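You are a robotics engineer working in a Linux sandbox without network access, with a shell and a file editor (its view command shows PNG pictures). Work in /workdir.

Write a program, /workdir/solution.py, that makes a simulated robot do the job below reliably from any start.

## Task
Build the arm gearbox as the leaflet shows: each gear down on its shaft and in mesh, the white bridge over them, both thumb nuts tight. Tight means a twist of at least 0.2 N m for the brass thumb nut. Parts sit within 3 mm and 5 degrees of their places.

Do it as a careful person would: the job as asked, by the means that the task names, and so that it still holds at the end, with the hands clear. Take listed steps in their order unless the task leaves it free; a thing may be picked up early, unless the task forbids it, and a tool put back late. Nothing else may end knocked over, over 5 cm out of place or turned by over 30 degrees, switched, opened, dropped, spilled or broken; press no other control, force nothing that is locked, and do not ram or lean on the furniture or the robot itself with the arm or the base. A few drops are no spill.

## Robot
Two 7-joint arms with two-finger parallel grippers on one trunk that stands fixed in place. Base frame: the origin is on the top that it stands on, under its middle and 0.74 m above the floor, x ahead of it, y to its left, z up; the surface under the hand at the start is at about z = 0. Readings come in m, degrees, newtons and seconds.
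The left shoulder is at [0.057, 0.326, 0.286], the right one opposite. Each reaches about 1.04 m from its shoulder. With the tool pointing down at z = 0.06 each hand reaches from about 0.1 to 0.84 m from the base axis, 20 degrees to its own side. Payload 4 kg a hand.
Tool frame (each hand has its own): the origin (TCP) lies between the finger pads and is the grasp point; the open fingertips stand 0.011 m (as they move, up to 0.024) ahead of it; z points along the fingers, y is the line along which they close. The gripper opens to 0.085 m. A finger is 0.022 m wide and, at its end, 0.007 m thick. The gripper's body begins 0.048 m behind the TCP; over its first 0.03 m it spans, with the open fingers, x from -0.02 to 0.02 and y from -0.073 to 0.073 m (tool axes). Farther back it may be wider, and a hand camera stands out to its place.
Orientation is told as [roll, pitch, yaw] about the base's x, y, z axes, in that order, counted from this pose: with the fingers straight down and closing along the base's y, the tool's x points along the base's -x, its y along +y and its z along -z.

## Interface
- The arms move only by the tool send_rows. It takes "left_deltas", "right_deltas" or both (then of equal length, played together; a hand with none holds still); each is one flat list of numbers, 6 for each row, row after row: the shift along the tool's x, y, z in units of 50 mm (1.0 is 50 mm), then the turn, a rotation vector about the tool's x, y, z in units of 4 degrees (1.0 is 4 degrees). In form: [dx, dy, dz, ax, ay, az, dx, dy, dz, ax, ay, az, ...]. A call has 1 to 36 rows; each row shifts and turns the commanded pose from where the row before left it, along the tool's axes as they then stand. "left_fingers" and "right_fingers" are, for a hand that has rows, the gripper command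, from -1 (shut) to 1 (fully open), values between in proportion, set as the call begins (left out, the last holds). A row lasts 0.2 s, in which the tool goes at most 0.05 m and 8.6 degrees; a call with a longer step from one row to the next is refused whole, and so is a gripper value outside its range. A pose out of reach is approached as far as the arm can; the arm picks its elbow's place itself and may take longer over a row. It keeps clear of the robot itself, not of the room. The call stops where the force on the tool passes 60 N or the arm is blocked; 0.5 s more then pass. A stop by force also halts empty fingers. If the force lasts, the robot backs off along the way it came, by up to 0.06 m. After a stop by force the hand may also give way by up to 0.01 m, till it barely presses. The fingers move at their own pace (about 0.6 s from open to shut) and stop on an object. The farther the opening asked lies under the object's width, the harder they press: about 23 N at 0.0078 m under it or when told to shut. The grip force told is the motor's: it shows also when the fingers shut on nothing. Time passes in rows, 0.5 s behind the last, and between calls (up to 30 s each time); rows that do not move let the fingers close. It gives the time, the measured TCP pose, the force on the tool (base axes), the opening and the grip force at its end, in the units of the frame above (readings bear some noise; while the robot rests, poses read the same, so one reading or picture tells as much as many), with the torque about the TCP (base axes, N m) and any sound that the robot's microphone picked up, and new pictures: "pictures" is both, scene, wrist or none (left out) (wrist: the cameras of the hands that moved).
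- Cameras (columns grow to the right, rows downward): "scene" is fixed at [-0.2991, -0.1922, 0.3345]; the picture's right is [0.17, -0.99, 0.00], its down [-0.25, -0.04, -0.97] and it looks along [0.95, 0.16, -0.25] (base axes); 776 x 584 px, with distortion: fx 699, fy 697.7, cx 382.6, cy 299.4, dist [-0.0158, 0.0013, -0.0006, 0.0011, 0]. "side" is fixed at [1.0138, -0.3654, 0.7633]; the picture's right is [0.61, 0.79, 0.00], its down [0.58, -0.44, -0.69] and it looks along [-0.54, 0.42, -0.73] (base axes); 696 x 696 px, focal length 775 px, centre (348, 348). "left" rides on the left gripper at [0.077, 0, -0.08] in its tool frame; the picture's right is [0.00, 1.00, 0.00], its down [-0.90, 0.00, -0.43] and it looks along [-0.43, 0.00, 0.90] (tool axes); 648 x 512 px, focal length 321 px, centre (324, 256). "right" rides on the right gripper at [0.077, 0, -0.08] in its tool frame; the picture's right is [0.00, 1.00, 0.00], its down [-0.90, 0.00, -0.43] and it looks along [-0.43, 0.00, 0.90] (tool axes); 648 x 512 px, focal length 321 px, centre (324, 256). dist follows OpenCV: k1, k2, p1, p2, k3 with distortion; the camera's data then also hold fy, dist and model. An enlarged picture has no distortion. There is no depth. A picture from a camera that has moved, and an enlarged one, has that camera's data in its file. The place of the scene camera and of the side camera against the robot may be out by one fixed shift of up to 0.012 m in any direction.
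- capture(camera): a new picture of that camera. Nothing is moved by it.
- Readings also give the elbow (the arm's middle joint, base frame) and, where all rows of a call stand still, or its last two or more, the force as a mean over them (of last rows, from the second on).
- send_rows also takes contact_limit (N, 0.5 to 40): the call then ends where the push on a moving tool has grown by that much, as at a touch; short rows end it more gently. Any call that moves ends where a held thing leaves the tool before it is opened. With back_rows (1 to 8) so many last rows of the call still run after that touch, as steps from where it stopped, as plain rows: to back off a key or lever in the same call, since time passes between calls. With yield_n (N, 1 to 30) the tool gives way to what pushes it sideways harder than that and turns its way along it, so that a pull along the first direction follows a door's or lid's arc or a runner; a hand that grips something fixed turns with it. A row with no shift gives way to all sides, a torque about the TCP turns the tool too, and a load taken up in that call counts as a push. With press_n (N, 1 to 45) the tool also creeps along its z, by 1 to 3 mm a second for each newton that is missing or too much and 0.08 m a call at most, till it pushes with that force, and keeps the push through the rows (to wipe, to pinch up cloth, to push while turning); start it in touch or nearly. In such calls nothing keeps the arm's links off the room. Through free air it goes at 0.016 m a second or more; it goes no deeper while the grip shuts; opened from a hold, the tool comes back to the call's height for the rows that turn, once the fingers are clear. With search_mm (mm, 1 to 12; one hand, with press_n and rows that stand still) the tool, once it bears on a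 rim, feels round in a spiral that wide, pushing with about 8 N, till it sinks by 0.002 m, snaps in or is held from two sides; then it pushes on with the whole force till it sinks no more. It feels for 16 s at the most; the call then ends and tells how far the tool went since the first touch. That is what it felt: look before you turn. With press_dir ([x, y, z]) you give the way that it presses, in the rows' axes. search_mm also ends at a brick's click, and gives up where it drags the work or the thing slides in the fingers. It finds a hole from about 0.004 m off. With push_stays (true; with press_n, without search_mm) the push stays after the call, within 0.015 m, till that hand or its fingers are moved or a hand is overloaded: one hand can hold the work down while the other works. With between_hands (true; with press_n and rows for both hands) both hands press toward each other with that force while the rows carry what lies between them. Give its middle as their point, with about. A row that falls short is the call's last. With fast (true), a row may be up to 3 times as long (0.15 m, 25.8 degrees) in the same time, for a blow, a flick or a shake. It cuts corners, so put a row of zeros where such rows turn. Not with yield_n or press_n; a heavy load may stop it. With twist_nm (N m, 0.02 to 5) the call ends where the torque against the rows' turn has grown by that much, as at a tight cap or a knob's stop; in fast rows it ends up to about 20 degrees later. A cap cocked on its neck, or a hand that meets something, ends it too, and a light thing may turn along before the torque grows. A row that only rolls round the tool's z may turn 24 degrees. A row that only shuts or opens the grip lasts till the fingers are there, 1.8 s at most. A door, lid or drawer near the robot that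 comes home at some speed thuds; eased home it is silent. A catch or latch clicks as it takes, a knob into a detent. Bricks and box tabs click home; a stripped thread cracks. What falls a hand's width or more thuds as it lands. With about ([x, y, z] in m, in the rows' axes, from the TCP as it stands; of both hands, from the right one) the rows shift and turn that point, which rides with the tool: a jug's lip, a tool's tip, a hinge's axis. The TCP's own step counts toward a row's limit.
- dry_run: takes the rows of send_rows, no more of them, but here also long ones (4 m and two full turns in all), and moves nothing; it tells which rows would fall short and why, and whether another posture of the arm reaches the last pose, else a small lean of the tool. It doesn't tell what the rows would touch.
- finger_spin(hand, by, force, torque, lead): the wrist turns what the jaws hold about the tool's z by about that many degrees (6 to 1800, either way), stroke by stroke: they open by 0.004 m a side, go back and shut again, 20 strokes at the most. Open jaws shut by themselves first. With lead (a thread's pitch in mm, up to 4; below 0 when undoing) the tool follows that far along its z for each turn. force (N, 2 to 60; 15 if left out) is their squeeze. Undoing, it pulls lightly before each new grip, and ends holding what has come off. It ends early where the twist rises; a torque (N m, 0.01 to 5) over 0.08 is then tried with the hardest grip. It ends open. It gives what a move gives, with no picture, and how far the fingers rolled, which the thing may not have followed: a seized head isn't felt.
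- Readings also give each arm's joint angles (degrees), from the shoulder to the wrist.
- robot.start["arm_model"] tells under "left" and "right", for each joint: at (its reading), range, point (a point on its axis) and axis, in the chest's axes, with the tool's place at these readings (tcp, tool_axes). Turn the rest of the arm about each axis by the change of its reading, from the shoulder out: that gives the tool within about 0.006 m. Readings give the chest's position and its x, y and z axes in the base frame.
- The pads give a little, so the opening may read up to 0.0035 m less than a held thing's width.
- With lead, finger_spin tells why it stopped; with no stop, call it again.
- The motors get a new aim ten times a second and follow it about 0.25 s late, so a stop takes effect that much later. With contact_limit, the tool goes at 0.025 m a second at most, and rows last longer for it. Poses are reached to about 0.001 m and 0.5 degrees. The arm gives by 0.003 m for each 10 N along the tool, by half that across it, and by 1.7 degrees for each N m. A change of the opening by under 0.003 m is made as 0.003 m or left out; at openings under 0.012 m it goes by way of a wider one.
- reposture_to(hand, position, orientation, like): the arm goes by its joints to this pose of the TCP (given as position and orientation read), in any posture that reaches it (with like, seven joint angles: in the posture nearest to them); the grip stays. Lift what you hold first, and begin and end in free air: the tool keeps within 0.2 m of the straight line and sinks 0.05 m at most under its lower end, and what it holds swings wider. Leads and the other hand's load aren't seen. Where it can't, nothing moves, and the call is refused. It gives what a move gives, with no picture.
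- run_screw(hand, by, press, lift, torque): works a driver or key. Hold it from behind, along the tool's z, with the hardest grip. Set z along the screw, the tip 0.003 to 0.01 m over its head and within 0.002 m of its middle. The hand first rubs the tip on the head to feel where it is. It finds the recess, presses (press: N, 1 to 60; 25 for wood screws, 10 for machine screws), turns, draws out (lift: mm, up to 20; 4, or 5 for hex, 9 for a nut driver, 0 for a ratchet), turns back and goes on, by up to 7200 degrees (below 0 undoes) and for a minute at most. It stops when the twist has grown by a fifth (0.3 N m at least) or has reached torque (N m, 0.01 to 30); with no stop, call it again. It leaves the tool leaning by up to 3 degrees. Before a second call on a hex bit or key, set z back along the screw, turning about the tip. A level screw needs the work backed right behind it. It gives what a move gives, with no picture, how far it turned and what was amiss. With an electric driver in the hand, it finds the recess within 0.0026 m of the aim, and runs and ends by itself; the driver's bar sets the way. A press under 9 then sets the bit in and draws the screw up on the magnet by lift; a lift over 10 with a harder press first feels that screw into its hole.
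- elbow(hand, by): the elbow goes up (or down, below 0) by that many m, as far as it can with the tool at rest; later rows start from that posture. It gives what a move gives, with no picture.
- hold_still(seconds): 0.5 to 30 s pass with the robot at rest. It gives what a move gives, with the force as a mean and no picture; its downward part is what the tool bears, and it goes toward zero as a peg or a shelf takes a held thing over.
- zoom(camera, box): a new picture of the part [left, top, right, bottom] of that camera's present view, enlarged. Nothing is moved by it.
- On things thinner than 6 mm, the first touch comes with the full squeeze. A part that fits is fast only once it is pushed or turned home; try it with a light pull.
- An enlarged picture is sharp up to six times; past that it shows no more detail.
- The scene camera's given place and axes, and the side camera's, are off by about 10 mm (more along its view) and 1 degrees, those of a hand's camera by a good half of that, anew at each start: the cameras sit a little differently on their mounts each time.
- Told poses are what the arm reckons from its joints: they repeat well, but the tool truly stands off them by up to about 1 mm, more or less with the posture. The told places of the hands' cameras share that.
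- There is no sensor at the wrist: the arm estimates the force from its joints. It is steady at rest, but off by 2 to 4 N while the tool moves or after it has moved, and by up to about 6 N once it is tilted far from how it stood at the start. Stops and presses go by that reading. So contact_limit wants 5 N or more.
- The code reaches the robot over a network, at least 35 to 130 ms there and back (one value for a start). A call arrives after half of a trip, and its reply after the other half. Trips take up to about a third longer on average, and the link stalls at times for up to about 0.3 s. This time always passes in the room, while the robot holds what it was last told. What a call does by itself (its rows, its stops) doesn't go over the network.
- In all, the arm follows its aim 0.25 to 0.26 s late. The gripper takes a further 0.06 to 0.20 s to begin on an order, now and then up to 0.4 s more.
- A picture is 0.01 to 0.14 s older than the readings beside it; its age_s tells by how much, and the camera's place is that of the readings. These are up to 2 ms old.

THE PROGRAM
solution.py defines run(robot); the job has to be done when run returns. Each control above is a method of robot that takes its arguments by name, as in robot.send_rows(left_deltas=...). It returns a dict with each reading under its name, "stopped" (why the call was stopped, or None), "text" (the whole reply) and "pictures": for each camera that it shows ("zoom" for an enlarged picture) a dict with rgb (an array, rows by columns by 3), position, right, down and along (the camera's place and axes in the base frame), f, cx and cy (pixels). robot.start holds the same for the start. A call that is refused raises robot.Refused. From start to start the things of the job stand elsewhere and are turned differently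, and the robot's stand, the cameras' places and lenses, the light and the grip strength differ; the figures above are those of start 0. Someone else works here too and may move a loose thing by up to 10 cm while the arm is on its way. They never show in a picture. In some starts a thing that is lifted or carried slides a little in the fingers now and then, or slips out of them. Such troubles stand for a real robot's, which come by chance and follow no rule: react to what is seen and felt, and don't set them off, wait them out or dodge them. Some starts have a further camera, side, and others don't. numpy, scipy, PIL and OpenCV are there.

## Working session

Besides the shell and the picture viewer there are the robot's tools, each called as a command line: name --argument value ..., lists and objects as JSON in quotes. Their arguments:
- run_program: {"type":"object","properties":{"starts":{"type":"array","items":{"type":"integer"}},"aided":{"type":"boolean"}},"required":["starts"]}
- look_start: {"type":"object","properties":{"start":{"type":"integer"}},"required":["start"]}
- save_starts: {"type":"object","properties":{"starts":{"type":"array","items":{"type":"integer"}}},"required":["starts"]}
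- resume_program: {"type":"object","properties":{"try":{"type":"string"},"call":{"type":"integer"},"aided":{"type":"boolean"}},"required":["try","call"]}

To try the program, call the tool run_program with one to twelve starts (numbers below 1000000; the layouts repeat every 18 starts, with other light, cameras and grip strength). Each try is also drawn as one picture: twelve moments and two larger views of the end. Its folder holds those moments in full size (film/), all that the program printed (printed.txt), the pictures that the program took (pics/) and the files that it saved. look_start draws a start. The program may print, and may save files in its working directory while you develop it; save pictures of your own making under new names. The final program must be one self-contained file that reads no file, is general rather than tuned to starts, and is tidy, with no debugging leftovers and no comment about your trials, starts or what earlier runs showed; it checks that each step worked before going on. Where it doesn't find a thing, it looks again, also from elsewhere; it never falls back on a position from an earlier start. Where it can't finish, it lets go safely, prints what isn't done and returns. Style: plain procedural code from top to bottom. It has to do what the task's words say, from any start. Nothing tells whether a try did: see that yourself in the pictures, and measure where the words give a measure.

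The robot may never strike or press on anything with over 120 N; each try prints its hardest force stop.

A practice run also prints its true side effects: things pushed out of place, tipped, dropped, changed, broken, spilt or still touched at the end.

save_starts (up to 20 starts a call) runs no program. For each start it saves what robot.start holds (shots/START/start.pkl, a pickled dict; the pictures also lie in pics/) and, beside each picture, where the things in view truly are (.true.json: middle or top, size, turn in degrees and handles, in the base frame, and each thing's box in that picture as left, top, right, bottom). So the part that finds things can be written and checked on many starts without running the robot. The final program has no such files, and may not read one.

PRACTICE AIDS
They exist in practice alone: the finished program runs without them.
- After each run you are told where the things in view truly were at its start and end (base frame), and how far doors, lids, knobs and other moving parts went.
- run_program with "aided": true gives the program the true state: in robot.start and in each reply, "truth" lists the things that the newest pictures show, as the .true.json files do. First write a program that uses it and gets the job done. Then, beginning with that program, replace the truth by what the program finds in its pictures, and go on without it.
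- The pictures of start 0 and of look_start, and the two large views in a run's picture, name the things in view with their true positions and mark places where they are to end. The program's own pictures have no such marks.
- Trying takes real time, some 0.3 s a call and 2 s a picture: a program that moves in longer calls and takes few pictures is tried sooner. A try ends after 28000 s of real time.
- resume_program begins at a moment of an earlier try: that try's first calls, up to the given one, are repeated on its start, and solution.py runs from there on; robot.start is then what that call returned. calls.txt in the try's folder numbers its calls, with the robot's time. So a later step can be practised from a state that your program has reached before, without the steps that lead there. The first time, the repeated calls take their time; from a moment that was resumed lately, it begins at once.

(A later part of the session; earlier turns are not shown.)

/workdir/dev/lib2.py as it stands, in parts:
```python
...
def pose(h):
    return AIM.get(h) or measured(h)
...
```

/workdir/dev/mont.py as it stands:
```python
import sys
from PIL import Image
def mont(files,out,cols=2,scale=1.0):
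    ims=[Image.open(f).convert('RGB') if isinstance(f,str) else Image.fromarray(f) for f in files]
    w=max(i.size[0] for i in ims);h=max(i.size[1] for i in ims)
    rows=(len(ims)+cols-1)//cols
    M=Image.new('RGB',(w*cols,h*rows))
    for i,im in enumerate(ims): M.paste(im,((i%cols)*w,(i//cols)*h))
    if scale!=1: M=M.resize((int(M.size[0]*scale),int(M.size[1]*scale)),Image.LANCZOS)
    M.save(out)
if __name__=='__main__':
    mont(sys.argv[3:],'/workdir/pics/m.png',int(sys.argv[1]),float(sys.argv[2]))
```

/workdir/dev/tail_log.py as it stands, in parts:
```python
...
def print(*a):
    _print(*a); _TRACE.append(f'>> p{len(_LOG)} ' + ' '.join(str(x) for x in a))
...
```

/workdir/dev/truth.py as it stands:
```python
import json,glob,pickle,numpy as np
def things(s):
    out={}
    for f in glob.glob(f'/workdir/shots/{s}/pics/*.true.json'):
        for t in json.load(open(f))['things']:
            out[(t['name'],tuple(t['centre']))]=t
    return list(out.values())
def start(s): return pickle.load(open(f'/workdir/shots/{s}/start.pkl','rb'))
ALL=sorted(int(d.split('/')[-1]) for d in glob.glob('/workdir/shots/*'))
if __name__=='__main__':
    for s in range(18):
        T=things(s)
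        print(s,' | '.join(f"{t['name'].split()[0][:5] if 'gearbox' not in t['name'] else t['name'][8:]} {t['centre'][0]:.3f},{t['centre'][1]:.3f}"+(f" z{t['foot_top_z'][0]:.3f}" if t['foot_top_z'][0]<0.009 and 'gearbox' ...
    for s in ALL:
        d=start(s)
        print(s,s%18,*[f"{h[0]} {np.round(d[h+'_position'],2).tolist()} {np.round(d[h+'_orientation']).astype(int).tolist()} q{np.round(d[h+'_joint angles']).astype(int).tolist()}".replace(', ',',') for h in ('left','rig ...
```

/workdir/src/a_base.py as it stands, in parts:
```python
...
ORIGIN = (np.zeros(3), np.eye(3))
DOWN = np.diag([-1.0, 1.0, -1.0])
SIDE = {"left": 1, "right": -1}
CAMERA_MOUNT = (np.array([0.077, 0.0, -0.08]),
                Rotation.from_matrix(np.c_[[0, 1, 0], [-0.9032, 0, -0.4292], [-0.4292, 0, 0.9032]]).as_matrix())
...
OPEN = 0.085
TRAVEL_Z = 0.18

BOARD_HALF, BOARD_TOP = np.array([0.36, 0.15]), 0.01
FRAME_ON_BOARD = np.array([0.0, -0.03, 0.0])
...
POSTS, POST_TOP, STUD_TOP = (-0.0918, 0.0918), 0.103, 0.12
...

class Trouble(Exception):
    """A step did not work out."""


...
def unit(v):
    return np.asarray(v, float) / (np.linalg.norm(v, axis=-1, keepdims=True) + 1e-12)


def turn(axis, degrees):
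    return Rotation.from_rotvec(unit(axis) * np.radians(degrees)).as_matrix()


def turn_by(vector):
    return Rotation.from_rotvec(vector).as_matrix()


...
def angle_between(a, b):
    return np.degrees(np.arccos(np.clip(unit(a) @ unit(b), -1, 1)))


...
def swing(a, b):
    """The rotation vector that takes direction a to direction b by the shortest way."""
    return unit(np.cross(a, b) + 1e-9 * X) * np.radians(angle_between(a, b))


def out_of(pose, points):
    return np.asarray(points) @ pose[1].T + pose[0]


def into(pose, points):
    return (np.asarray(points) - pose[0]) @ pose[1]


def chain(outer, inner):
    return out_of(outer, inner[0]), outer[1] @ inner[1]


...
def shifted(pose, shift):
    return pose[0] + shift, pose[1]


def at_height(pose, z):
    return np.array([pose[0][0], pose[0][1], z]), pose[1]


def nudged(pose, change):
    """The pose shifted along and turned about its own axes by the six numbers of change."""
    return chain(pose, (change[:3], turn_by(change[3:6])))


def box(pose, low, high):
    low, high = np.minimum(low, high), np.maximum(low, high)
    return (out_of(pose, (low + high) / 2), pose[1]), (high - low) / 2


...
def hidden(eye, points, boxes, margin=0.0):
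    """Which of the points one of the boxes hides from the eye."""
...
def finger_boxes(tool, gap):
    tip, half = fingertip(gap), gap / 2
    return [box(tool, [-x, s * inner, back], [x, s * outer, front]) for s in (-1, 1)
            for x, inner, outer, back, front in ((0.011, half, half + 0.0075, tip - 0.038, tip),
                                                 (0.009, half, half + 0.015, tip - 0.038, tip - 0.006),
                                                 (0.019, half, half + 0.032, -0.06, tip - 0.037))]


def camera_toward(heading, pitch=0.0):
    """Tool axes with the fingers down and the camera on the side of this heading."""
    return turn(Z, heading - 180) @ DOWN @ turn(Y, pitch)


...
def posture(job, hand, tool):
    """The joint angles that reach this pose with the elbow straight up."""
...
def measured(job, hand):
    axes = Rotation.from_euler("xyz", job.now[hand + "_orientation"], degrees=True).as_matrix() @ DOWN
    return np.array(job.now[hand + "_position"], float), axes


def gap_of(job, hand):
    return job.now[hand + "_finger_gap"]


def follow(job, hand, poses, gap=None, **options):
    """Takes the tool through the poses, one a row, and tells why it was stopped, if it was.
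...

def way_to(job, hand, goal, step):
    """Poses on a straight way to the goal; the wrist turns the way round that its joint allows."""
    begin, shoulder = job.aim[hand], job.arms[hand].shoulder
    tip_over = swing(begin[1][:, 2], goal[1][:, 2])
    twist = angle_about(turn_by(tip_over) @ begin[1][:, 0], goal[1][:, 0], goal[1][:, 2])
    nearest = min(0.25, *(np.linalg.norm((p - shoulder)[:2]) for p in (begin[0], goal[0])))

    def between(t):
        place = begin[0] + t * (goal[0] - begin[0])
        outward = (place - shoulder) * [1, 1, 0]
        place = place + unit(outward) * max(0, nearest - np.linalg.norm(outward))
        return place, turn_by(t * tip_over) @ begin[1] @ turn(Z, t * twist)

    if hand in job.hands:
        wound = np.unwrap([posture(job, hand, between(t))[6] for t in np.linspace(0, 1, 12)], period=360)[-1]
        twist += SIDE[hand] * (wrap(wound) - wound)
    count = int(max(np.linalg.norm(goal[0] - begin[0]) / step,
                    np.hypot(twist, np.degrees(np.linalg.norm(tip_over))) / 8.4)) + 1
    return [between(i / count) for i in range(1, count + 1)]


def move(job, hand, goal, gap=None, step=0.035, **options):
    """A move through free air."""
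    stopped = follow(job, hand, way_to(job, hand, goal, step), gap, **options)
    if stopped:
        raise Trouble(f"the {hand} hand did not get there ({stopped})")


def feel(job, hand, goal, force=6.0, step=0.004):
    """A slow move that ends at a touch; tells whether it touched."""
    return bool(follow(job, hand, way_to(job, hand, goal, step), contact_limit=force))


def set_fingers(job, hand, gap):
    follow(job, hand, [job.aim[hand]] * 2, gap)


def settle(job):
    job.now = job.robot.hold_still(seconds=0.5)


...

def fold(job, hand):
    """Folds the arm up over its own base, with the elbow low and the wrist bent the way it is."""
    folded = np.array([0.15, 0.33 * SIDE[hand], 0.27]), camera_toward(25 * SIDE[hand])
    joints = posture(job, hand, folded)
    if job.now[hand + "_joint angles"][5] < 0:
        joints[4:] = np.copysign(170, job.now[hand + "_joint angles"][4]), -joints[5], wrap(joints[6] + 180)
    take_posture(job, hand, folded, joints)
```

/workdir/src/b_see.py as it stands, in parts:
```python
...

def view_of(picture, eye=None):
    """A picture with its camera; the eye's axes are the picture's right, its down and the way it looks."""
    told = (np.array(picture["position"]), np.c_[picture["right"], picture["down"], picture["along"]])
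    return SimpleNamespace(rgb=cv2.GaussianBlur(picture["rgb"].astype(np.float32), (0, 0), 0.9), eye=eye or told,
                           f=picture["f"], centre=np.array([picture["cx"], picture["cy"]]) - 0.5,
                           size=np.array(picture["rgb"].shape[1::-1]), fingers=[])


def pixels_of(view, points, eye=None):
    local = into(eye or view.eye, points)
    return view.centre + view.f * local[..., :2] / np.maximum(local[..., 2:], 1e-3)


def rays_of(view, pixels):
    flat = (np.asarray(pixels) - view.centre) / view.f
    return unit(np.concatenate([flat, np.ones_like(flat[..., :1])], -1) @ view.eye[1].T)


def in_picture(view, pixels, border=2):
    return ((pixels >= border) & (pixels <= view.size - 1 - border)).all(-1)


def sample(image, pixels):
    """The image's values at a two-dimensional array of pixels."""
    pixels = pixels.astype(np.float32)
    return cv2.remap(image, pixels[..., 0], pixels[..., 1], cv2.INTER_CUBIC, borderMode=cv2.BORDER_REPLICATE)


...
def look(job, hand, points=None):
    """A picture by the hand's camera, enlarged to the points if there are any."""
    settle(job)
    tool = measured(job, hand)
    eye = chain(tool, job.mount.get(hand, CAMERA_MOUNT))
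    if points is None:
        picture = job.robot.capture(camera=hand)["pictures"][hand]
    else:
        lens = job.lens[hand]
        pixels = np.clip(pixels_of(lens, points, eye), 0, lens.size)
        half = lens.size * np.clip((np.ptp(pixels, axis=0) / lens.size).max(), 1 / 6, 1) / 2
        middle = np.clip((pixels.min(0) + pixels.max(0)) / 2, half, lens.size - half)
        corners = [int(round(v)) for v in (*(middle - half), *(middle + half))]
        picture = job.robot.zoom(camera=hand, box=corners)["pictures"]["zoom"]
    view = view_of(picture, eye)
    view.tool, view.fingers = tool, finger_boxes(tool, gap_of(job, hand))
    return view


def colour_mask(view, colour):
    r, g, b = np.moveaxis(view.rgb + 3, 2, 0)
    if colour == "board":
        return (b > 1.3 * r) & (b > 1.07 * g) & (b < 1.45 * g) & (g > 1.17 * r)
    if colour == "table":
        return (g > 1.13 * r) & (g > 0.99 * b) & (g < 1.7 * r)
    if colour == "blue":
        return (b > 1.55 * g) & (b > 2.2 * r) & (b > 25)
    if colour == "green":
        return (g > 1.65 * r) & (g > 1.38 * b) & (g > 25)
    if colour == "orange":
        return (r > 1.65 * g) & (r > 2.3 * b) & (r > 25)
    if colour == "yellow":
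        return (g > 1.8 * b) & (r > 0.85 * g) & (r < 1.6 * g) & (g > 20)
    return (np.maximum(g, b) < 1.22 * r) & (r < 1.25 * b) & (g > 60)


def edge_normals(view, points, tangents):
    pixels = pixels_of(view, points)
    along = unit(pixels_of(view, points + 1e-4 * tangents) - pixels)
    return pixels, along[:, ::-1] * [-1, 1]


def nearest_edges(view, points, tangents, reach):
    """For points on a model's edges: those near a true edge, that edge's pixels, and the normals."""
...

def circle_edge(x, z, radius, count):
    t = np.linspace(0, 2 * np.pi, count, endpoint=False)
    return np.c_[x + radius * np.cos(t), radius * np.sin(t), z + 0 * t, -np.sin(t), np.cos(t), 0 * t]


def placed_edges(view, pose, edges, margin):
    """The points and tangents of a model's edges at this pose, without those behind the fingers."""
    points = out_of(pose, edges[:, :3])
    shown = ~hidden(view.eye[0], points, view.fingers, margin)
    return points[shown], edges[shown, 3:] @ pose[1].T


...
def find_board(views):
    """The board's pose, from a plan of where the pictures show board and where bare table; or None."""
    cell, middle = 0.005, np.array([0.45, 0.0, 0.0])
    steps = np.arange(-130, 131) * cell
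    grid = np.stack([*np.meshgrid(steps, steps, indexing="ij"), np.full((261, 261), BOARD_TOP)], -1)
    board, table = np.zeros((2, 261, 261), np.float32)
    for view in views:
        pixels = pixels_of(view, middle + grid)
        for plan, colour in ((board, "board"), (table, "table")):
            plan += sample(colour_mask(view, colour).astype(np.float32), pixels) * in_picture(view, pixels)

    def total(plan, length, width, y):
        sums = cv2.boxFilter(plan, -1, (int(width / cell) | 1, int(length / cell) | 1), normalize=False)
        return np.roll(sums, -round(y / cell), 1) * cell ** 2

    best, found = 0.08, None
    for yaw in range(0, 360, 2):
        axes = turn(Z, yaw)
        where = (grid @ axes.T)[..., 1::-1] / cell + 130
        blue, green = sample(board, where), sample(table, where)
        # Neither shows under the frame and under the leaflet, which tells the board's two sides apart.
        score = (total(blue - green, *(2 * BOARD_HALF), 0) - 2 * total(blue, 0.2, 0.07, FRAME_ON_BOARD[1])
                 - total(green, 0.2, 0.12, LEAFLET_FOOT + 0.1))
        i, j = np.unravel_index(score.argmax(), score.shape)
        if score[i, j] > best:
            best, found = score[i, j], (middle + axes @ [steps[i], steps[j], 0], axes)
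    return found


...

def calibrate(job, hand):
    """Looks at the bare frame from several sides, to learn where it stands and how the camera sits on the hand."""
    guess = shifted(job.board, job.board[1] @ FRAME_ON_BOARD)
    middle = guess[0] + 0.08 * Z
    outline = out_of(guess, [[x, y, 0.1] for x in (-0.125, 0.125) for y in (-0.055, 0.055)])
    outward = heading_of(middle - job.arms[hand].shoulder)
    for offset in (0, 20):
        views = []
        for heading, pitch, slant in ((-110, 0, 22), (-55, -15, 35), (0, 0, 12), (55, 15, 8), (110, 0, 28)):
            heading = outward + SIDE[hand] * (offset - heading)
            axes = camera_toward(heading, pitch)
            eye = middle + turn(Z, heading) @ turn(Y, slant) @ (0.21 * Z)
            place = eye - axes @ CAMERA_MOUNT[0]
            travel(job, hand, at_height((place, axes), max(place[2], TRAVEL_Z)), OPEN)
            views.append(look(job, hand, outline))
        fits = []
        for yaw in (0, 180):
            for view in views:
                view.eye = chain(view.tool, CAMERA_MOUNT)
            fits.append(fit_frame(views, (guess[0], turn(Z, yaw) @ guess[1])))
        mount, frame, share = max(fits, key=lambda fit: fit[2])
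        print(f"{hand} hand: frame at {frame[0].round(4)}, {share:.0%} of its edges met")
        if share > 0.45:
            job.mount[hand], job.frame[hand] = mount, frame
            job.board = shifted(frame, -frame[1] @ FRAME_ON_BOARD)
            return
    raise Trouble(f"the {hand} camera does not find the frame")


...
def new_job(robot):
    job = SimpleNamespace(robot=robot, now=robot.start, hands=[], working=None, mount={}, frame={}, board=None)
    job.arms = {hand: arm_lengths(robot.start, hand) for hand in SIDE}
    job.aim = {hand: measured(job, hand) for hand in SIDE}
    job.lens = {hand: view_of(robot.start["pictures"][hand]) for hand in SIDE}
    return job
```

```bash
cd /workdir && python3 - <<'EOF'
a=open('src/a_base.py').read()
i=a.index('def way_to(')
a=a[:i]+'''def way_to(job, hand, goal, step):
    begin = job.aim[hand]
    turned = np.degrees(Rotation.from_matrix(begin[1].T @ goal[1]).magnitude())
    count = int(max(np.linalg.norm(goal[0] - begin[0]) / step, turned / 8)) + 1
    return [between(begin, goal, i / count) for i in range(1, count + 1)]


def move(job, hand, goal, gap=None, step=0.03, **options):
    """A short, straight move through free air."""
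    stopped = follow(job, hand, way_to(job, hand, goal, step), gap, **options)
    if stopped:
        raise Trouble(f"the {hand} hand did not get there ({stopped})")


def feel(job, hand, goal, force=6.0, step=0.004):
    """A slow move that ends at a touch; tells whether it touched."""
    return bool(follow(job, hand, way_to(job, hand, goal, step), contact_limit=force))


def set_fingers(job, hand, gap):
    follow(job, hand, [job.aim[hand]] * 2, gap)


def settle(job):
    job.now = job.robot.hold_still(seconds=0.5)


def take_posture(job, hand, pose, joints=None):
    joints = posture(job, hand, pose) if joints is None else joints
    angles = Rotation.from_matrix(pose[1] @ DOWN).as_euler("xyz", degrees=True)
    job.now = job.robot.reposture_to(hand=hand, position=pose[0].tolist(), orientation=angles.tolist(),
                                     like=joints.tolist())
    job.aim[hand] = measured(job, hand) if job.now["stopped"] else pose
    if job.now["stopped"]:
        raise Trouble(f"the {hand} hand did not get there ({job.now['stopped']})")


def cross(job, hand, goal):
    """A long move, made by the joints in short legs: rows would let the elbow swing out toward the walls."""
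    begin, arm = job.aim[hand], job.arms[hand]
    first, last = (posture(job, hand, pose)[6] for pose in (begin, goal))
    count = int(np.linalg.norm(goal[0] - begin[0]) / 0.17) + 1
    for t in np.arange(1, count) / count:
        place = begin[0] + t * (goal[0] - begin[0])
        axes = turn_by(t * swing(begin[1][:, 2], goal[1][:, 2])) @ begin[1]
        outward = (place - arm.hand * axes[:, 2] - arm.shoulder) * [1, 1, 0]
        place += unit(outward) * max(0, 0.25 - np.linalg.norm(outward))
        twist = first + t * (last - first) - posture(job, hand, (place, axes))[6]
        take_posture(job, hand, (place, axes @ turn(Z, SIDE[hand] * twist)))
    take_posture(job, hand, goal)


def rise(job, hand):
    if job.aim[hand][0][2] < TRAVEL_Z - 0.01:
        move(job, hand, at_height(job.aim[hand], TRAVEL_Z))


def travel(job, hand, goal):
    """Up, across above everything on the board, and down to the goal. The other hand is parked first."""
    if job.working not in (None, hand):
        park(job, job.working)
    job.working = hand
    rise(job, hand)
    cross(job, hand, at_height(goal, max(TRAVEL_Z, goal[0][2])))
    if goal[0][2] < TRAVEL_Z:
        move(job, hand, goal)


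def parking(hand):
    return np.array([0.3, 0.4 * SIDE[hand], 0.31]), camera_toward(0)


def park(job, hand):
    travel(job, hand, parking(hand))
    job.working = None


'''+a[a.index('def fold('):]
a=a.replace('''def box(pose, low, high):''','''def between(a, b, t):
    return a[0] + t * (b[0] - a[0]), a[1] @ turn_by(t * Rotation.from_matrix(a[1].T @ b[1]).as_rotvec())


def box(pose, low, high):''')
open('src/a_base.py','w').write(a)
b=open('src/b_see.py').read()
b=b.replace("max(place[2], TRAVEL_Z)), OPEN)","max(place[2], TRAVEL_Z)))")
open('src/b_see.py','w').write(b)
EOF
cat src/*.py > dev/sol.py
cat > dev/logs.py <<'EOF'
import pickle,glob
from sol import *
from mont import mont
def load(run):
    d=pickle.load(open(f'/workdir/runs/{run}/log.pkl','rb'))
    job=SimpleNamespace(**d['job']);out=[]
    for l in d['log']:
        out.append(l)
    return job,out
def raw(l): return cv2.imdecode(l['pic']['rgb'],1)
def view(job,l):
    job.now=l['now'];h=l['cam'];tool=measured(job,h)
    v=view_of(dict(l['pic'],rgb=raw(l)),chain(tool,job.mount.get(h,CAMERA_MOUNT)))
    v.tool,v.fingers=tool,finger_boxes(tool,gap_of(job,h));v.tag=l['tag'];v.truth=l['truth'];v.hand=h
    return v
def runs(prefix): return sorted(d.split('/')[-1] for d in glob.glob(f'/workdir/runs/{prefix}*'))
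def dots(im,v,P,c=(255,0,0),r=1):
    for u in pixels_of(v,P).reshape(-1,2):
        if abs(u).max()<3000: cv2.circle(im,(int(u[0]*8),int(u[1]*8)),int(8*r),c,-1,cv2.LINE_AA,3)
EOF
cd dev; python3 - <<'EOF'
from logs import *
ims=[]
for r in runs('011'):
    job,L=load(r)
    for l in L:
        if l['tag'][:5] in('brass','motor') and l['pic']['f']>400: ims.append(raw(l)[96:416,164:484])
mont(ims,'/workdir/pics/m.png',12,0.5)
EOF
```

```text
(no output)
```

View /workdir/pics/m.png

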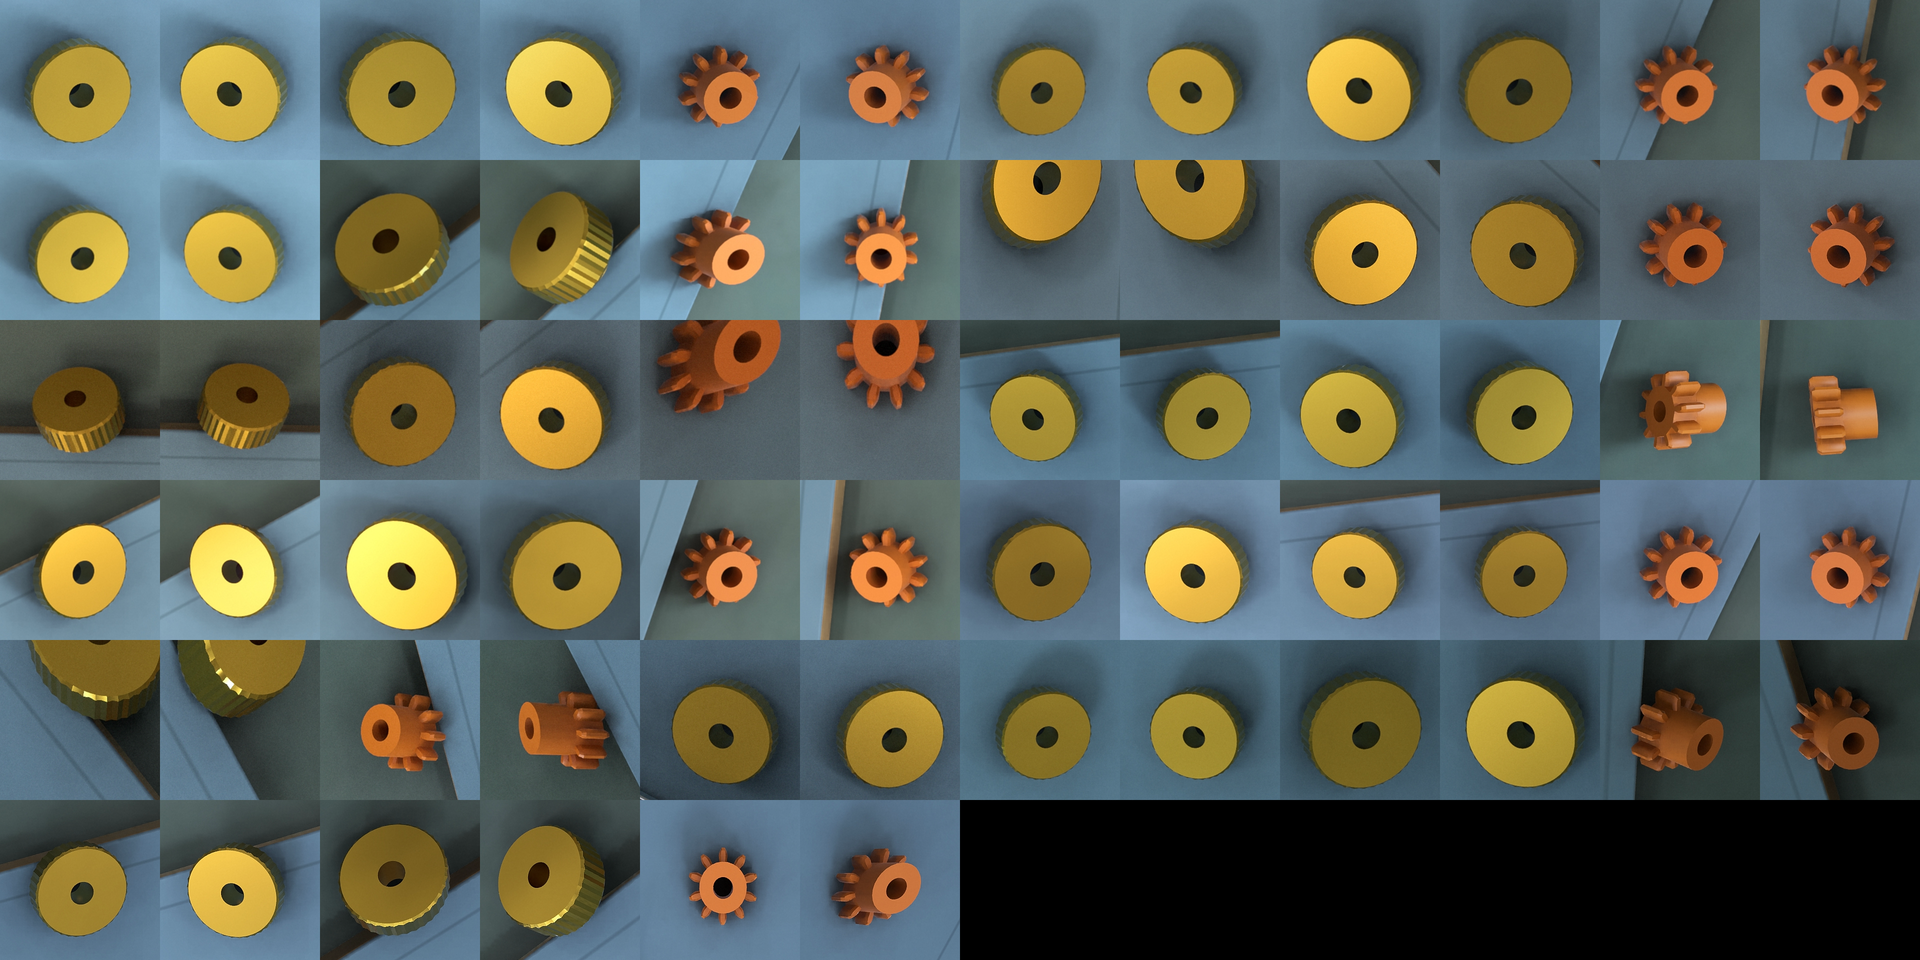

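```bash
cd /workdir/dev && cat > t_col.py <<'EOF'
from logs import *
from truth import *
rows={}
for s in ALL:
    d=start(s);T=things(s);b=[t for t in T if t['name']=='gearbox board'][0];B=(np.r_[b['centre'][:2],0],turn(Z,b['yaw']))
    for c,p in d['pictures'].items():
        v=view_of(p)
        def col(P):
            px=pixels_of(v,P);ok=in_picture(v,px)&(into(v.eye,P)[:,2]>0)
            if c in SIDE: ok&=px[:,1]<280
            return np.median(sample(v.rgb,px[ok][None])[0],0) if ok.sum()>20 else None
        g=np.array([[u,w,0.01] for u in np.linspace(-.32,.32,30) for w in np.linspace(-.11,.11,12) if abs(u)>.16 or w>.04])
        bo=col(out_of(B,g));ta=col(out_of(B,[[u,w,0] for u in np.linspace(-.3,.45,30) for w in np.linspace(-.19,-.27,6)]))
        if bo is not None: rows.setdefault(c if c not in SIDE else 'hand',[]).append(np.r_[bo[0]/bo[1],bo[2]/bo[1],bo[1],(np.r_[ta[0]/ta[1],ta[2]/ta[1],ta[1]] if ta is not None else [np.nan]*3)])
np.set_printoptions(precision=2,suppress=True,linewidth=150)
for c,r in rows.items():
    r=np.array(r);r=np.c_[r,r[:,3:]/r[:,:3]];print(c,len(r));print(np.nanpercentile(r,[0,5,50,95,100],axis=0))
# part colours relative to board
P={}
for r in runs('011'):
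    job,L=load(r);ref={}
    for l in L:
        v=view(job,l)
        if l['tag']=='calib':
            px=pixels_of(v,out_of(job.board,[[u,w,.01] for u in np.linspace(-.15,.15,20) for w in np.linspace(-.14,.12,20) if abs(w+.03)>.06]));ok=in_picture(v,px)&(px[:,1]<300)
            ref.setdefault(l['cam'],[]).append(sample(v.rgb,px[ok][None])[0])
        elif l['pic']['f']>400 and l['tag']!='survey':
            bo=np.median(np.concatenate(ref[l['cam']]),0)
            t=min([t for t in l['truth'] if t['name']==l['tag']],key=lambda t:np.linalg.norm(pixels_of(v,np.array(t['centre']))-v.size/2))
            rr=t['size'][1]*0.3
            px=pixels_of(v,np.array(t['centre'])+circle_edge(0,0.004,rr,40)[:,:3]);c=np.median(sample(v.rgb,px[None])[0],0)/bo*[90,120,150]
            P.setdefault(l['tag'],[]).append([c[0]/c[1],c[2]/c[1],c[1]])
    print(r,{h:[np.median(x,0).round().astype(int).tolist() for x in v[:3]] for h,v in ref.items()})
for k,r in P.items(): print(k);print(np.percentile(r,[0,50,100],axis=0))
EOF
python3 t_col.py
```

```text
scene 50
[[  0.74   1.   101.15   0.78   0.88  75.01   1.01   0.83   0.68]
 [  0.75   1.05 102.55   0.79   0.91  78.72   1.03   0.83   0.71]
 [  0.79   1.12 123.82   0.85   0.97 111.12   1.05   0.87   0.85]
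 [  0.84   1.18 153.16   0.98   1.04 163.18   1.22   0.92   1.39]
 [  0.97   1.23 157.73   1.03   1.11 194.88   1.25   0.96   1.57]]
hand 100
[[  0.72   1.05  93.49   0.78   0.87  76.02   1.03   0.82   0.64]
 [  0.74   1.08 100.4    0.79   0.89  81.66   1.03   0.82   0.72]
 [  0.77   1.13 130.42   0.81   0.96 112.61   1.05   0.84   0.81]
 [  0.81   1.2  160.86   0.84   1.   143.4    1.07   0.87   0.98]
 [  0.86   1.22 171.02   0.86   1.02 155.2    1.08   0.87   1.11]]
side 50
[[  0.7    1.    96.92   0.74   0.86  69.36   0.94   0.82   0.68]
 [  0.74   1.07 101.96   0.77   0.9   75.73   0.99   0.83   0.69]
 [  0.78   1.13 123.58   0.81   0.96  98.79   1.05   0.84   0.78]
 [  0.84   1.18 150.06   0.93   1.03 161.73   1.15   0.91   1.23]
 [  0.89   1.2  157.03   0.95   1.09 192.46   1.25   0.96   1.75]]
011_start0 {'right': [[123, 163, 195], [104, 137, 159], [107, 142, 165]]}
011_start14 {'left': [[97, 123, 141], [99, 125, 142], [100, 128, 146]], 'right': [[88, 115, 135], [81, 106, 124], [89, 116, 138]]}
011_start16 {'left': [[117, 157, 177], [129, 167, 181], [118, 156, 174]], 'right': [[126, 166, 190], [124, 164, 182], [116, 154, 176]]}
011_start17 {'left': [[85, 111, 128], [82, 108, 125], [83, 109, 127]], 'right': [[91, 109, 121], [98, 117, 129], [95, 115, 126]]}
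011_start19 {'left': [[94, 110, 118], [96, 112, 118], [97, 114, 122]], 'right': [[86, 107, 118], [86, 107, 116], [79, 99, 108]]}
011_start30 {'left': [[93, 127, 148], [88, 119, 137], [91, 124, 141]], 'right': [[139, 180, 199], [142, 185, 212], [130, 170, 191]]}
011_start39 {'left': [[91, 116, 131], [99, 126, 139], [103, 133, 151]], 'right': [[88, 119, 138], [85, 111, 129], [93, 123, 144]]}
011_start41 {'right': [[130, 163, 184], [117, 146, 161], [123, 153, 170]]}
011_start47 {'right': [[102, 129, 154], [96, 120, 142], [99, 124, 148]]}
011_start60 {'left': [[87, 110, 124], [89, 112, 125], [85, 109, 122]], 'right': [[85, 110, 125], [87, 111, 126], [92, 117, 132]]}
011_start8 {'left': [[74, 102, 117], [68, 95, 110], [77, 107, 122]], 'right': [[76, 103, 116], [82, 108, 119], [76, 102, 116]]}
011_start9 {'left': [[105, 137, 162], [111, 144, 170], [100, 130, 156]], 'right': [[101, 135, 163], [95, 126, 154], [100, 134, 160]]}
output gear
[[  0.39   0.6  117.  ]
 [  0.46   0.65 132.9 ]
 [  0.54   0.76 167.78]]
brass thumb nut
[[  0.99   0.3   76.67]
 [  1.2    0.38 137.63]
 [  1.24   0.53 196.56]]
blue double gear
[[  0.47   1.96  75.81]
 [  0.55   2.04  90.85]
 [  0.61   2.14 112.97]]
yellow double gear
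[[  1.1    0.3  115.22]
 [  1.12   0.41 144.12]
 [  1.15   0.43 176.11]]
motor pinion
[[  1.51   0.39  66.1 ]
 [  1.7    0.52 109.37]
 [  1.95   0.79 119.2 ]]
shaft bridge
[[  0.93   1.07 150.48]
 [  0.94   1.09 190.75]
 [  0.95   1.11 208.4 ]]
```

```bash
cd /workdir && python3 - <<'EOF'
b=open('src/b_see.py').read()
b=b.replace('''def view_of(picture, eye=None):''','''def view_of(picture, eye=None, gains=1):''')
b=b.replace('''    return SimpleNamespace(rgb=cv2.GaussianBlur(picture["rgb"].astype(np.float32), (0, 0), 0.9), eye=eye or told,
                           f=picture["f"], centre=np.array([picture["cx"], picture["cy"]]) - 0.5,
                           size=np.array(picture["rgb"].shape[1::-1]), fingers=[])''',
'''    rgb = cv2.GaussianBlur((picture["rgb"] * gains).astype(np.float32), (0, 0), 0.9)
    return SimpleNamespace(rgb=rgb, eye=eye or told, f=picture["f"], size=np.array(rgb.shape[1::-1]),
                           centre=np.array([picture["cx"], picture["cy"]]) - 0.5, screens=[])''')
b=b.replace("view = view_of(picture, eye)","view = view_of(picture, eye, job.gains.get(hand, 1))").replace("view.fingers","view.screens")
i=b.index('def colour_mask');j=b.index('def edge_normals')
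b=b[:i]+'''def colour_mask(view, colour):
    r, g, b = np.moveaxis(view.rgb + 3, 2, 0)
    if colour == "blue":
        return (b > 1.45 * g) & (b > 2.1 * r)
    if colour == "green":
        return (g > 1.5 * r) & (g > 1.22 * b)
    if colour == "orange":
        return (r > np.where(r > 225, 1.3, 1.45) * g) & (r > 1.8 * b)
    if colour == "yellow":
        return (g > np.where(g > 215, 1.35, 1.75) * b) & (r > 0.9 * g) & (r < 1.45 * g)
    return (r > 0.89 * g) & (r < 1.08 * g) & (b > 0.88 * g) & (b < 1.08 * g) & (g > 90)


'''+b[j:]
b=b.replace('''        for plan, colour in ((board, "board"), (table, "table")):
            plan += sample(colour_mask(view, colour).astype(np.float32), pixels) * in_picture(view, pixels)
''','''        r, g, b = np.moveaxis(sample(view.rgb, pixels).clip(1), 2, 0)
        blueness = np.where((r < 0.92 * g) & (r > 0.6 * g) & (g > 45) & in_picture(view, pixels), np.log(b / g), 9)
        # The board is bluer than the table by a known step, whatever the camera's colour cast.
        split = max(np.arange(-0.06, 0.125, 0.01),
                    key=lambda s: sum(np.sqrt((np.abs(blueness - s - step) < 0.03).sum()) for step in (-0.08, 0.08)))
        board += np.abs(blueness - split - 0.11) < 0.09
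        table += np.abs(blueness - split + 0.11) < 0.09
''')
b=b.replace('''            job.board = shifted(frame, -frame[1] @ FRAME_ON_BOARD)
''','''            job.board = shifted(frame, -frame[1] @ FRAME_ON_BOARD)
            job.gains[hand] = white_balance(views, frame)
''')
b=b.replace('''def calibrate(job, hand):''','''def white_balance(views, frame):
    """The gains that give the board around the frame its true colour."""
    points = out_of(frame, [[x, y, BOARD_TOP] for x in np.linspace(-0.15, 0.15, 20) for y in (-0.1, -0.08, 0.08, 0.1)])
    colours = []
    for view in views:
        pixels = pixels_of(view, points)
        shown = in_picture(view, pixels) & ~hidden(view.eye[0], points, view.screens, 0.01)
        colours += list(sample(view.rgb, pixels[None])[0][shown])
    colour = np.median(np.array(colours) / np.array(colours)[:, [1]].clip(1), 0)
    return BOARD_COLOUR / colour


def calibrate(job, hand):''')
b=b.replace("mount={}, frame={},","mount={}, gains={}, frame={},")
open('src/b_see.py','w').write(b)
a=open('src/a_base.py').read()
a=a.replace("BOARD_HALF, BOARD_TOP = np.array([0.36, 0.15]), 0.01","BOARD_HALF, BOARD_TOP, BOARD_COLOUR = np.array([0.36, 0.15]), 0.01, np.array([0.77, 1.0, 1.13])")
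a=a.replace('''

class Trouble''','''
# A part's origin is the middle of its underside. Rings and rims are level circles (x, y, z, radius):
# the rings span its outline, the rims are sharp edges on its upper or lower face.
BORE = [(0, 0, 0.018, 0.0033), (0, 0, 0, 0.0033)]
WHEEL = [(0, 0, 0.001, 0.0253), (0, 0, 0.007, 0.0253), (0, 0, 0.017, 0.0112)]
PINION = SimpleNamespace(name="pinion", colour="orange", rims=[*BORE, (0, 0, 0.018, 0.0072)],
                         rings=[(0, 0, 0.001, 0.0113), (0, 0, 0.007, 0.0113), (0, 0, 0.018, 0.0072)])
BLUE = SimpleNamespace(name="blue gear", colour="blue", rims=BORE, rings=WHEEL)
YELLOW = SimpleNamespace(name="yellow gear", colour="yellow", rims=BORE, rings=WHEEL)
GREEN = SimpleNamespace(name="green gear", colour="green", rims=BORE, rings=WHEEL)
BRIDGE = SimpleNamespace(name="bridge", colour="white",
                         rims=[(s * x, 0, 0.009, 0.0034) for x in (0.0172, 0.0516, 0.0918) for s in (-1, 1)],
                         rings=[(x, y, z, 0) for x in (-0.103, 0.103) for y in (-0.012, 0.012) for z in (0, 0.009)])
NUT = SimpleNamespace(name="thumb nut", colour="yellow",
                      rims=[(0, 0, 0.014, 0.0033), (0, 0, 0.014, 0.013), (0, 0, 0, 0.0033), (0, 0, 0.004, 0.013)],
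                      rings=[(0, 0, 0, 0.006), (0, 0, 0.004, 0.0133), (0, 0, 0.014, 0.0133)])


class Trouble''')
open('src/a_base.py','w').write(a)
EOF
cat > src/c_fit.py <<'EOF'
# ---------------------------------------------------------------- a part's pose in pictures

def size_of(part):
    """The part's middle in its own axes, and the radius of the ball around it."""
    rings = np.array(part.rings)
    middle = rings[:, 2].max() / 2 * Z
    return middle, np.hypot(np.hypot(*rings[:, :2].T) + rings[:, 3], rings[:, 2] - middle[2]).max()


def extent(rings, axes, normals):
    """How far each ring of a part so turned reaches along each normal, from the part's origin."""
    local, rings = normals @ axes, np.array(rings)
    return local @ rings[:, :3].T + np.hypot(local[..., :1], local[..., 1:2]) * rings[:, 3]


def outline_planes(view, part, pose, margin):
    """The outward normals of planes through the eye that touch the part's colour, sought near this pose."""
    points = out_of(pose, np.concatenate([circle_edge(*ring, 16)[:, :3] for ring in part.rings]))
    grown = (points[:, None] + margin * ALL_WAYS[::25]).reshape(-1, 3)
    region = np.zeros(view.rgb.shape[:2], np.uint8)
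    cv2.fillConvexPoly(region, cv2.convexHull(pixels_of(view, grown).clip(-9999, 9999).astype(np.int32)), 1)
    mask = cv2.morphologyEx(region & colour_mask(view, part.colour), cv2.MORPH_OPEN, np.ones((3, 3), np.uint8))
    _, labels, stats, _ = cv2.connectedComponentsWithStats(mask)
    if len(stats) < 2:
        return np.zeros((0, 3))
    large = 1 + np.flatnonzero(stats[1:, 4] > 0.1 * stats[1:, 4].max())
    corners = cv2.convexHull(cv2.findNonZero(np.isin(labels, large).astype(np.uint8)))[:, 0]
    ways = circle_edge(0, 0, 0, 1, 40)
    touches = corners[(corners @ ways[:, :2].T).argmax(0)] + 0.5 * ways[:, :2]
    normals = unit(np.cross(rays_of(view, touches + ways[:, 3:5]), rays_of(view, touches)))
    return normals[in_picture(view, touches)]


def outline_misses(view, part, pose, normals):
    """By how much the part at this pose juts over each plane."""
    juts = extent(part.rings, pose[1], normals) + (normals @ (pose[0] - view.eye[0]))[:, None]
    if part is not NUT:
        return juts.max(1)
    # The nut's knurled side mirrors the board: only its end face is sure to show as brass.
    face = 2 if into(pose, view.eye[0])[2] > 0 else 1
    return np.clip(0, juts[:, face], juts.max(1))


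def open_to_view(view, part, pose, normals):
    """Those of the planes that touch the part where nothing screens it."""
    rings = np.array(part.rings)[extent(part.rings, pose[1], normals).argmax(1)]
    touches = out_of(pose, rings[:, :3] + rings[:, 3:] * unit(normals @ pose[1] * [1, 1, 0]))
    return normals[~hidden(view.eye[0], touches, view.screens, 0.001)]


def rim_matches(view, part, pose, reach):
    """Points on the rims that face the eye, in the part's axes, with the picture's edges; and how many were sought."""
    slant = unit(into(pose, view.eye[0]))[2]
    rims = [circle_edge(*rim, 24) for rim in part.rims if (slant if rim[2] > 0.008 else -slant) > 0.3]
    points, tangents = placed_edges(view, pose, np.concatenate(rims + [np.zeros((0, 6))]), 0.0005)
    if len(points) == 0:
        return points, np.zeros((0, 2)), np.zeros((0, 2)), 0
    sought = in_picture(view, pixels_of(view, points)).sum()
    points, pixels, normals = nearest_edges(view, points, tangents, max(2, reach / pixel_size(view, pose[0])))
    return into(pose, points), pixels, normals, sought


def pixel_size(view, point):
    return into(view.eye, point)[2] / view.f


def fit_part(views, part, guess, doubt):
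    """The part's pose near the guess, and a score up to 1. The doubt is how far the guess may be off:
    in m along the part's axes and in radians about them."""
    def misses(change, planes, matches):
        pose = nudged(guess, change)
        outline = [outline_misses(view, part, pose, normals) for view, normals in zip(views, planes)]
        rims = [((pixels_of(view, out_of(pose, points)) - pixels) * normals).sum(1) * pixel_size(view, guess[0])
                for view, (points, pixels, normals, _) in zip(views, matches)]
        return np.concatenate(outline), np.concatenate(rims + [[]])

    change = np.zeros(6)
    for margin, reach in ((0.012, 0), (0.005, 0.002), (0.003, 0.001), (0.002, 0.0005)):
        pose = nudged(guess, change)
        planes = [open_to_view(view, part, pose, outline_planes(view, part, pose, margin)) for view in views]
        matches = [rim_matches(view, part, pose, reach) for view in views if reach]
        change = least_squares(lambda c: np.r_[np.concatenate(misses(c, planes, matches)) / 0.0002, c / doubt], change,
                               loss="cauchy", f_scale=margin / 0.002, x_scale=doubt, max_nfev=15).x
    outline, rims = misses(change, planes, matches)
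    sought = sum(match[3] for match in matches)
    score = ((np.abs(outline) < 0.0007).sum() + 2 * (np.abs(rims) < 0.0003).sum()) / (len(outline) + 2 * sought + 10)
    return nudged(guess, change), score


def likely_poses(views, part, near):
    """A few poses, differently tilted, in which a round part near this point would show as the views show it."""
    middle, radius = size_of(part)
    planes = [outline_planes(view, part, (near - middle, np.eye(3)), 0.014) for view in views]
    normals = np.concatenate(planes)
    if len(normals) < 20:
        return []
    bounds = np.concatenate([n @ view.eye[0] for view, n in zip(views, planes)])
    greys = [view.rgb.max(2) for view in views]
    rated = []
    for axis in ALL_WAYS:
        axes = turn_by(swing(Z, axis))
        for rings in [part.rings] + [part.rings[2 if axis[2] > 0 else 1:][:1]] * (part is NUT):
            wanted = bounds - extent(rings, axes, normals).max(1)
            place = np.linalg.lstsq(normals, wanted, rcond=None)[0]
            cost = np.minimum(np.abs(normals @ place - wanted), 0.002).mean() / 0.001
            for view, grey in zip(views, greys):
                slant = unit(view.eye[0] - place) @ axis
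                circles = [circle_edge(0, 0, 2 * middle[2] * (slant > 0), r, 10)[:, :3] for r in (0.002, 0.005)]
                bore, around = sample(grey, pixels_of(view, out_of((place, axes), circles))).mean(1)
                cost += min(1, 2 * abs(slant)) * (min(bore / max(around, 1), 1) - 0.8)
            rated.append((cost, (place, axes)))
    poses = []
    for _, pose in sorted(rated, key=lambda pair: pair[0]):
        if len(poses) < 4 and all(angle_between(pose[1][:, 2], other[1][:, 2]) > 15 for other in poses):
            poses.append(pose)
    return poses


EOF
python3 - <<'EOF'
import re
b=open('/workdir/src/b_see.py').read()
b=b.replace("def circle_edge(x, z, radius, count):","def circle_edge(x, y, z, radius, count):").replace("x + radius * np.cos(t), radius * np.sin(t)","x + radius * np.cos(t), y + radius * np.sin(t)")
b=re.sub(r"circle_edge\(x, (POST_TOP|STUD_TOP|collar|tip)",r"circle_edge(x, 0, \1",b)
open('/workdir/src/b_see.py','w').write(b)
a=open('/workdir/src/a_base.py').read()
a=a.replace('''DOWN = np.diag''','''ALL_WAYS = np.array([[np.sqrt(1 - z * z) * np.cos(2.4 * i), np.sqrt(1 - z * z) * np.sin(2.4 * i), z]
                     for i, z in enumerate(np.linspace(1, -1, 500))])
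DOWN = np.diag''')
open('/workdir/src/a_base.py','w').write(a)
c=open('/workdir/src/c_fit.py').read()
c=c.replace("margin * ALL_WAYS[::25]","margin * circle_edge(0, 0, 0, 1, 12)[:, :3] @ view.eye[1].T")
open('/workdir/src/c_fit.py','w').write(c)
l=open('/workdir/dev/logs.py').read()
l=l.replace('''    return job,out''','''    if not getattr(job,'gains',None):
        job.gains={}
        for h in job.frame: job.gains[h]=white_balance([view(job,l) for l in out if l['tag']=='calib' and l['cam']==h],job.frame[h])
    return job,out''').replace("CAMERA_MOUNT)))","CAMERA_MOUNT)),job.gains.get(h,1))").replace("v.fingers","v.screens")
l+='''
KIND={'motor pinion':PINION,'blue double gear':BLUE,'yellow double gear':YELLOW,'output gear':GREEN,'shaft bridge':BRIDGE,'brass thumb nut':NUT}
def draw(v,part,pose,crop=True,size=320):
    im=v.rgb.clip(0,255).astype(np.uint8).copy();m=colour_mask(v,part.colour).astype(np.uint8)
    im[(m-cv2.erode(m,np.ones((3,3),np.uint8)))>0]=(255,0,255)
    dots(im,v,out_of(pose,np.concatenate([circle_edge(*r,30)[:,:3] for r in part.rings])),(0,255,255),1.2)
    dots(im,v,out_of(pose,np.concatenate([circle_edge(*r,20)[:,:3] for r in part.rims if r[2]>.008])),(255,0,0),1.2)
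    if not crop: return im
    mid,rad=size_of(part);c=pixels_of(v,out_of(pose,mid));s=1.25*rad/abs(pixel_size(v,pose[0]));k=size/2/s
    return cv2.warpAffine(im,np.array([[k,0,size/2-k*c[0]],[0,k,size/2-k*c[1]]]),(size,size),flags=cv2.INTER_AREA)
'''
open('/workdir/dev/logs.py','w').write(l)
EOF
cat src/*.py > dev/sol.py; cd dev; cat > t_fit.py <<'EOF'
from logs import *
import sys,time
ims=[]
for r in runs('011'):
    job,L=load(r)
    Zs=[l for l in L if l['tag'] in KIND];Zs=[(Zs[i+1],Zs[i+2]) for i in range(0,len(Zs),3)]
    for pair in Zs:
        if pair[0]['tag'][:4] not in sys.argv[1:]: continue
        V=[view(job,l) for l in pair];part=KIND[V[0].tag]
        t=min([t for t in V[0].truth if t['name']==V[0].tag],key=lambda t:np.linalg.norm(pixels_of(V[0],np.array(t['centre']))-V[0].size/2))
        t0=time.time();near=np.array(t['centre'])+[0.003,-0.003,0.002]
        G=likely_poses(V,part,near) if part is not BRIDGE else [(near-.005*Z,turn(Z,t['yaw']+2))]
        F=[fit_part(V,part,g,np.array([.01,.01,.01,.3,.3,.3])) for g in G]
        p,s=max(F,key=lambda f:f[1])
        print(r,part.name,'err',((out_of(p,size_of(part)[0])-t['centre'])*1000).round(1),'z/frame',round(into(job.frame[V[0].hand],p[0])[2]*1000,1),'tilt',t['tilt'],[(round(angle_between(Z,f[0][1][:,2])),round(float(f[1]),2)) for f in F],round(time.time()-t0,1))
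        ims+=[draw(v,part,p,size=240) for v in V]
mont(ims,'/workdir/pics/m.png',8,1)
EOF
python3 t_fit.py bras
```

```text
011_start0 thumb nut err [-0.3  0.4 -0.3] z/frame 9.9 tilt 0 [(3, 0.93), (178, 0.64), (3, 0.93), (178, 0.67)] 0.9
011_start0 thumb nut err [ 0.1  0.1 -0.8] z/frame 9.4 tilt 0 [(3, 0.95), (178, 0.61), (3, 0.95), (177, 0.62)] 0.8
011_start14 thumb nut err [ 0.9  0.7 -1.8] z/frame 9.0 tilt 0 [(3, 0.94), (178, 0.57), (3, 0.92), (3, 0.94)] 0.8
011_start14 thumb nut err [ 0.9  0.2 -1.8] z/frame 9.0 tilt 0 [(2, 0.82), (178, 0.65), (2, 0.79), (178, 0.65)] 1.0
011_start16 thumb nut err [-0.   0.5  0.7] z/frame 10.2 tilt 0 [(3, 0.95), (178, 0.61), (3, 0.94), (178, 0.65)] 0.9
011_start16 thumb nut err [-0.8  0.8  0.7] z/frame 7.8 tilt 50 [(52, 0.9), (52, 0.91), (52, 0.9), (139, 0.6)] 1.0
011_start17 thumb nut err [-0.2 -1.  -0.3] z/frame 9.6 tilt 0 [(3, 0.81), (176, 0.66), (3, 0.81), (176, 0.66)] 1.0
011_start17 thumb nut err [ 0.1 -0.5 -0.2] z/frame 9.6 tilt 0 [(2, 0.83), (178, 0.66), (2, 0.83), (178, 0.68)] 0.9
011_start19 thumb nut err [-1.3  0.   0.1] z/frame 7.3 tilt 53 [(54, 0.65), (54, 0.66), (136, 0.52), (54, 0.67)] 0.8
011_start19 thumb nut err [-0.7  0.3  0.3] z/frame 10.3 tilt 0 [(3, 0.65), (174, 0.64), (3, 0.65), (4, 0.66)] 0.9
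011_start30 thumb nut err [-0.7  0.3  0.6] z/frame 9.6 tilt 0 [(2, 0.72), (175, 0.67), (2, 0.68), (2, 0.7)] 0.9
011_start30 thumb nut err [-0.2  0.6  1.4] z/frame 10.6 tilt 0 [(5, 0.66), (175, 0.65), (5, 0.66), (5, 0.65)] 1.1
011_start41 thumb nut err [ 0.2 -0.4 -1.1] z/frame 9.7 tilt 0 [(1, 0.96), (178, 0.65), (1, 0.96), (0, 0.96)] 1.0
011_start41 thumb nut err [-0.1 -0.5 -1. ] z/frame 9.3 tilt 0 [(2, 0.96), (177, 0.65), (2, 0.96), (178, 0.65)] 1.1
011_start47 thumb nut err [ 0.1 -0.4 -1.3] z/frame 9.5 tilt 0 [(2, 0.87), (176, 0.65), (2, 0.85), (176, 0.66)] 1.4
011_start47 thumb nut err [-0.4 -0.4 -1. ] z/frame 9.7 tilt 0 [(2, 0.75), (175, 0.7), (2, 0.74), (2, 0.75)] 1.4
011_start60 thumb nut err [ 0.3 -1.1 -1.3] z/frame 3.8 tilt 25 [(25, 0.72), (26, 0.74), (26, 0.71), (160, 0.6)] 0.9
011_start60 thumb nut err [-0.3 -0.5 -0. ] z/frame 10.2 tilt 0 [(4, 0.7), (175, 0.67), (3, 0.71), (4, 0.71)] 0.9
011_start8 thumb nut err [-0.  -0.4  0.5] z/frame 9.7 tilt 0 [(3, 0.84), (177, 0.65), (3, 0.83), (3, 0.85)] 0.7
011_start8 thumb nut err [-0.1 -0.4  0.4] z/frame 9.7 tilt 0 [(3, 0.84), (178, 0.67), (2, 0.84), (178, 0.67)] 0.8
011_start9 thumb nut err [ 0.7  0.3 -1.2] z/frame 9.2 tilt 0 [(174, 0.68), (2, 0.95), (2, 0.95), (3, 0.95)] 0.7
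011_start9 thumb nut err [ 0.7 -0.6 -1.4] z/frame 4.5 tilt 39 [(145, 0.65), (39, 0.89), (40, 0.88), (39, 0.88)] 1.0
```

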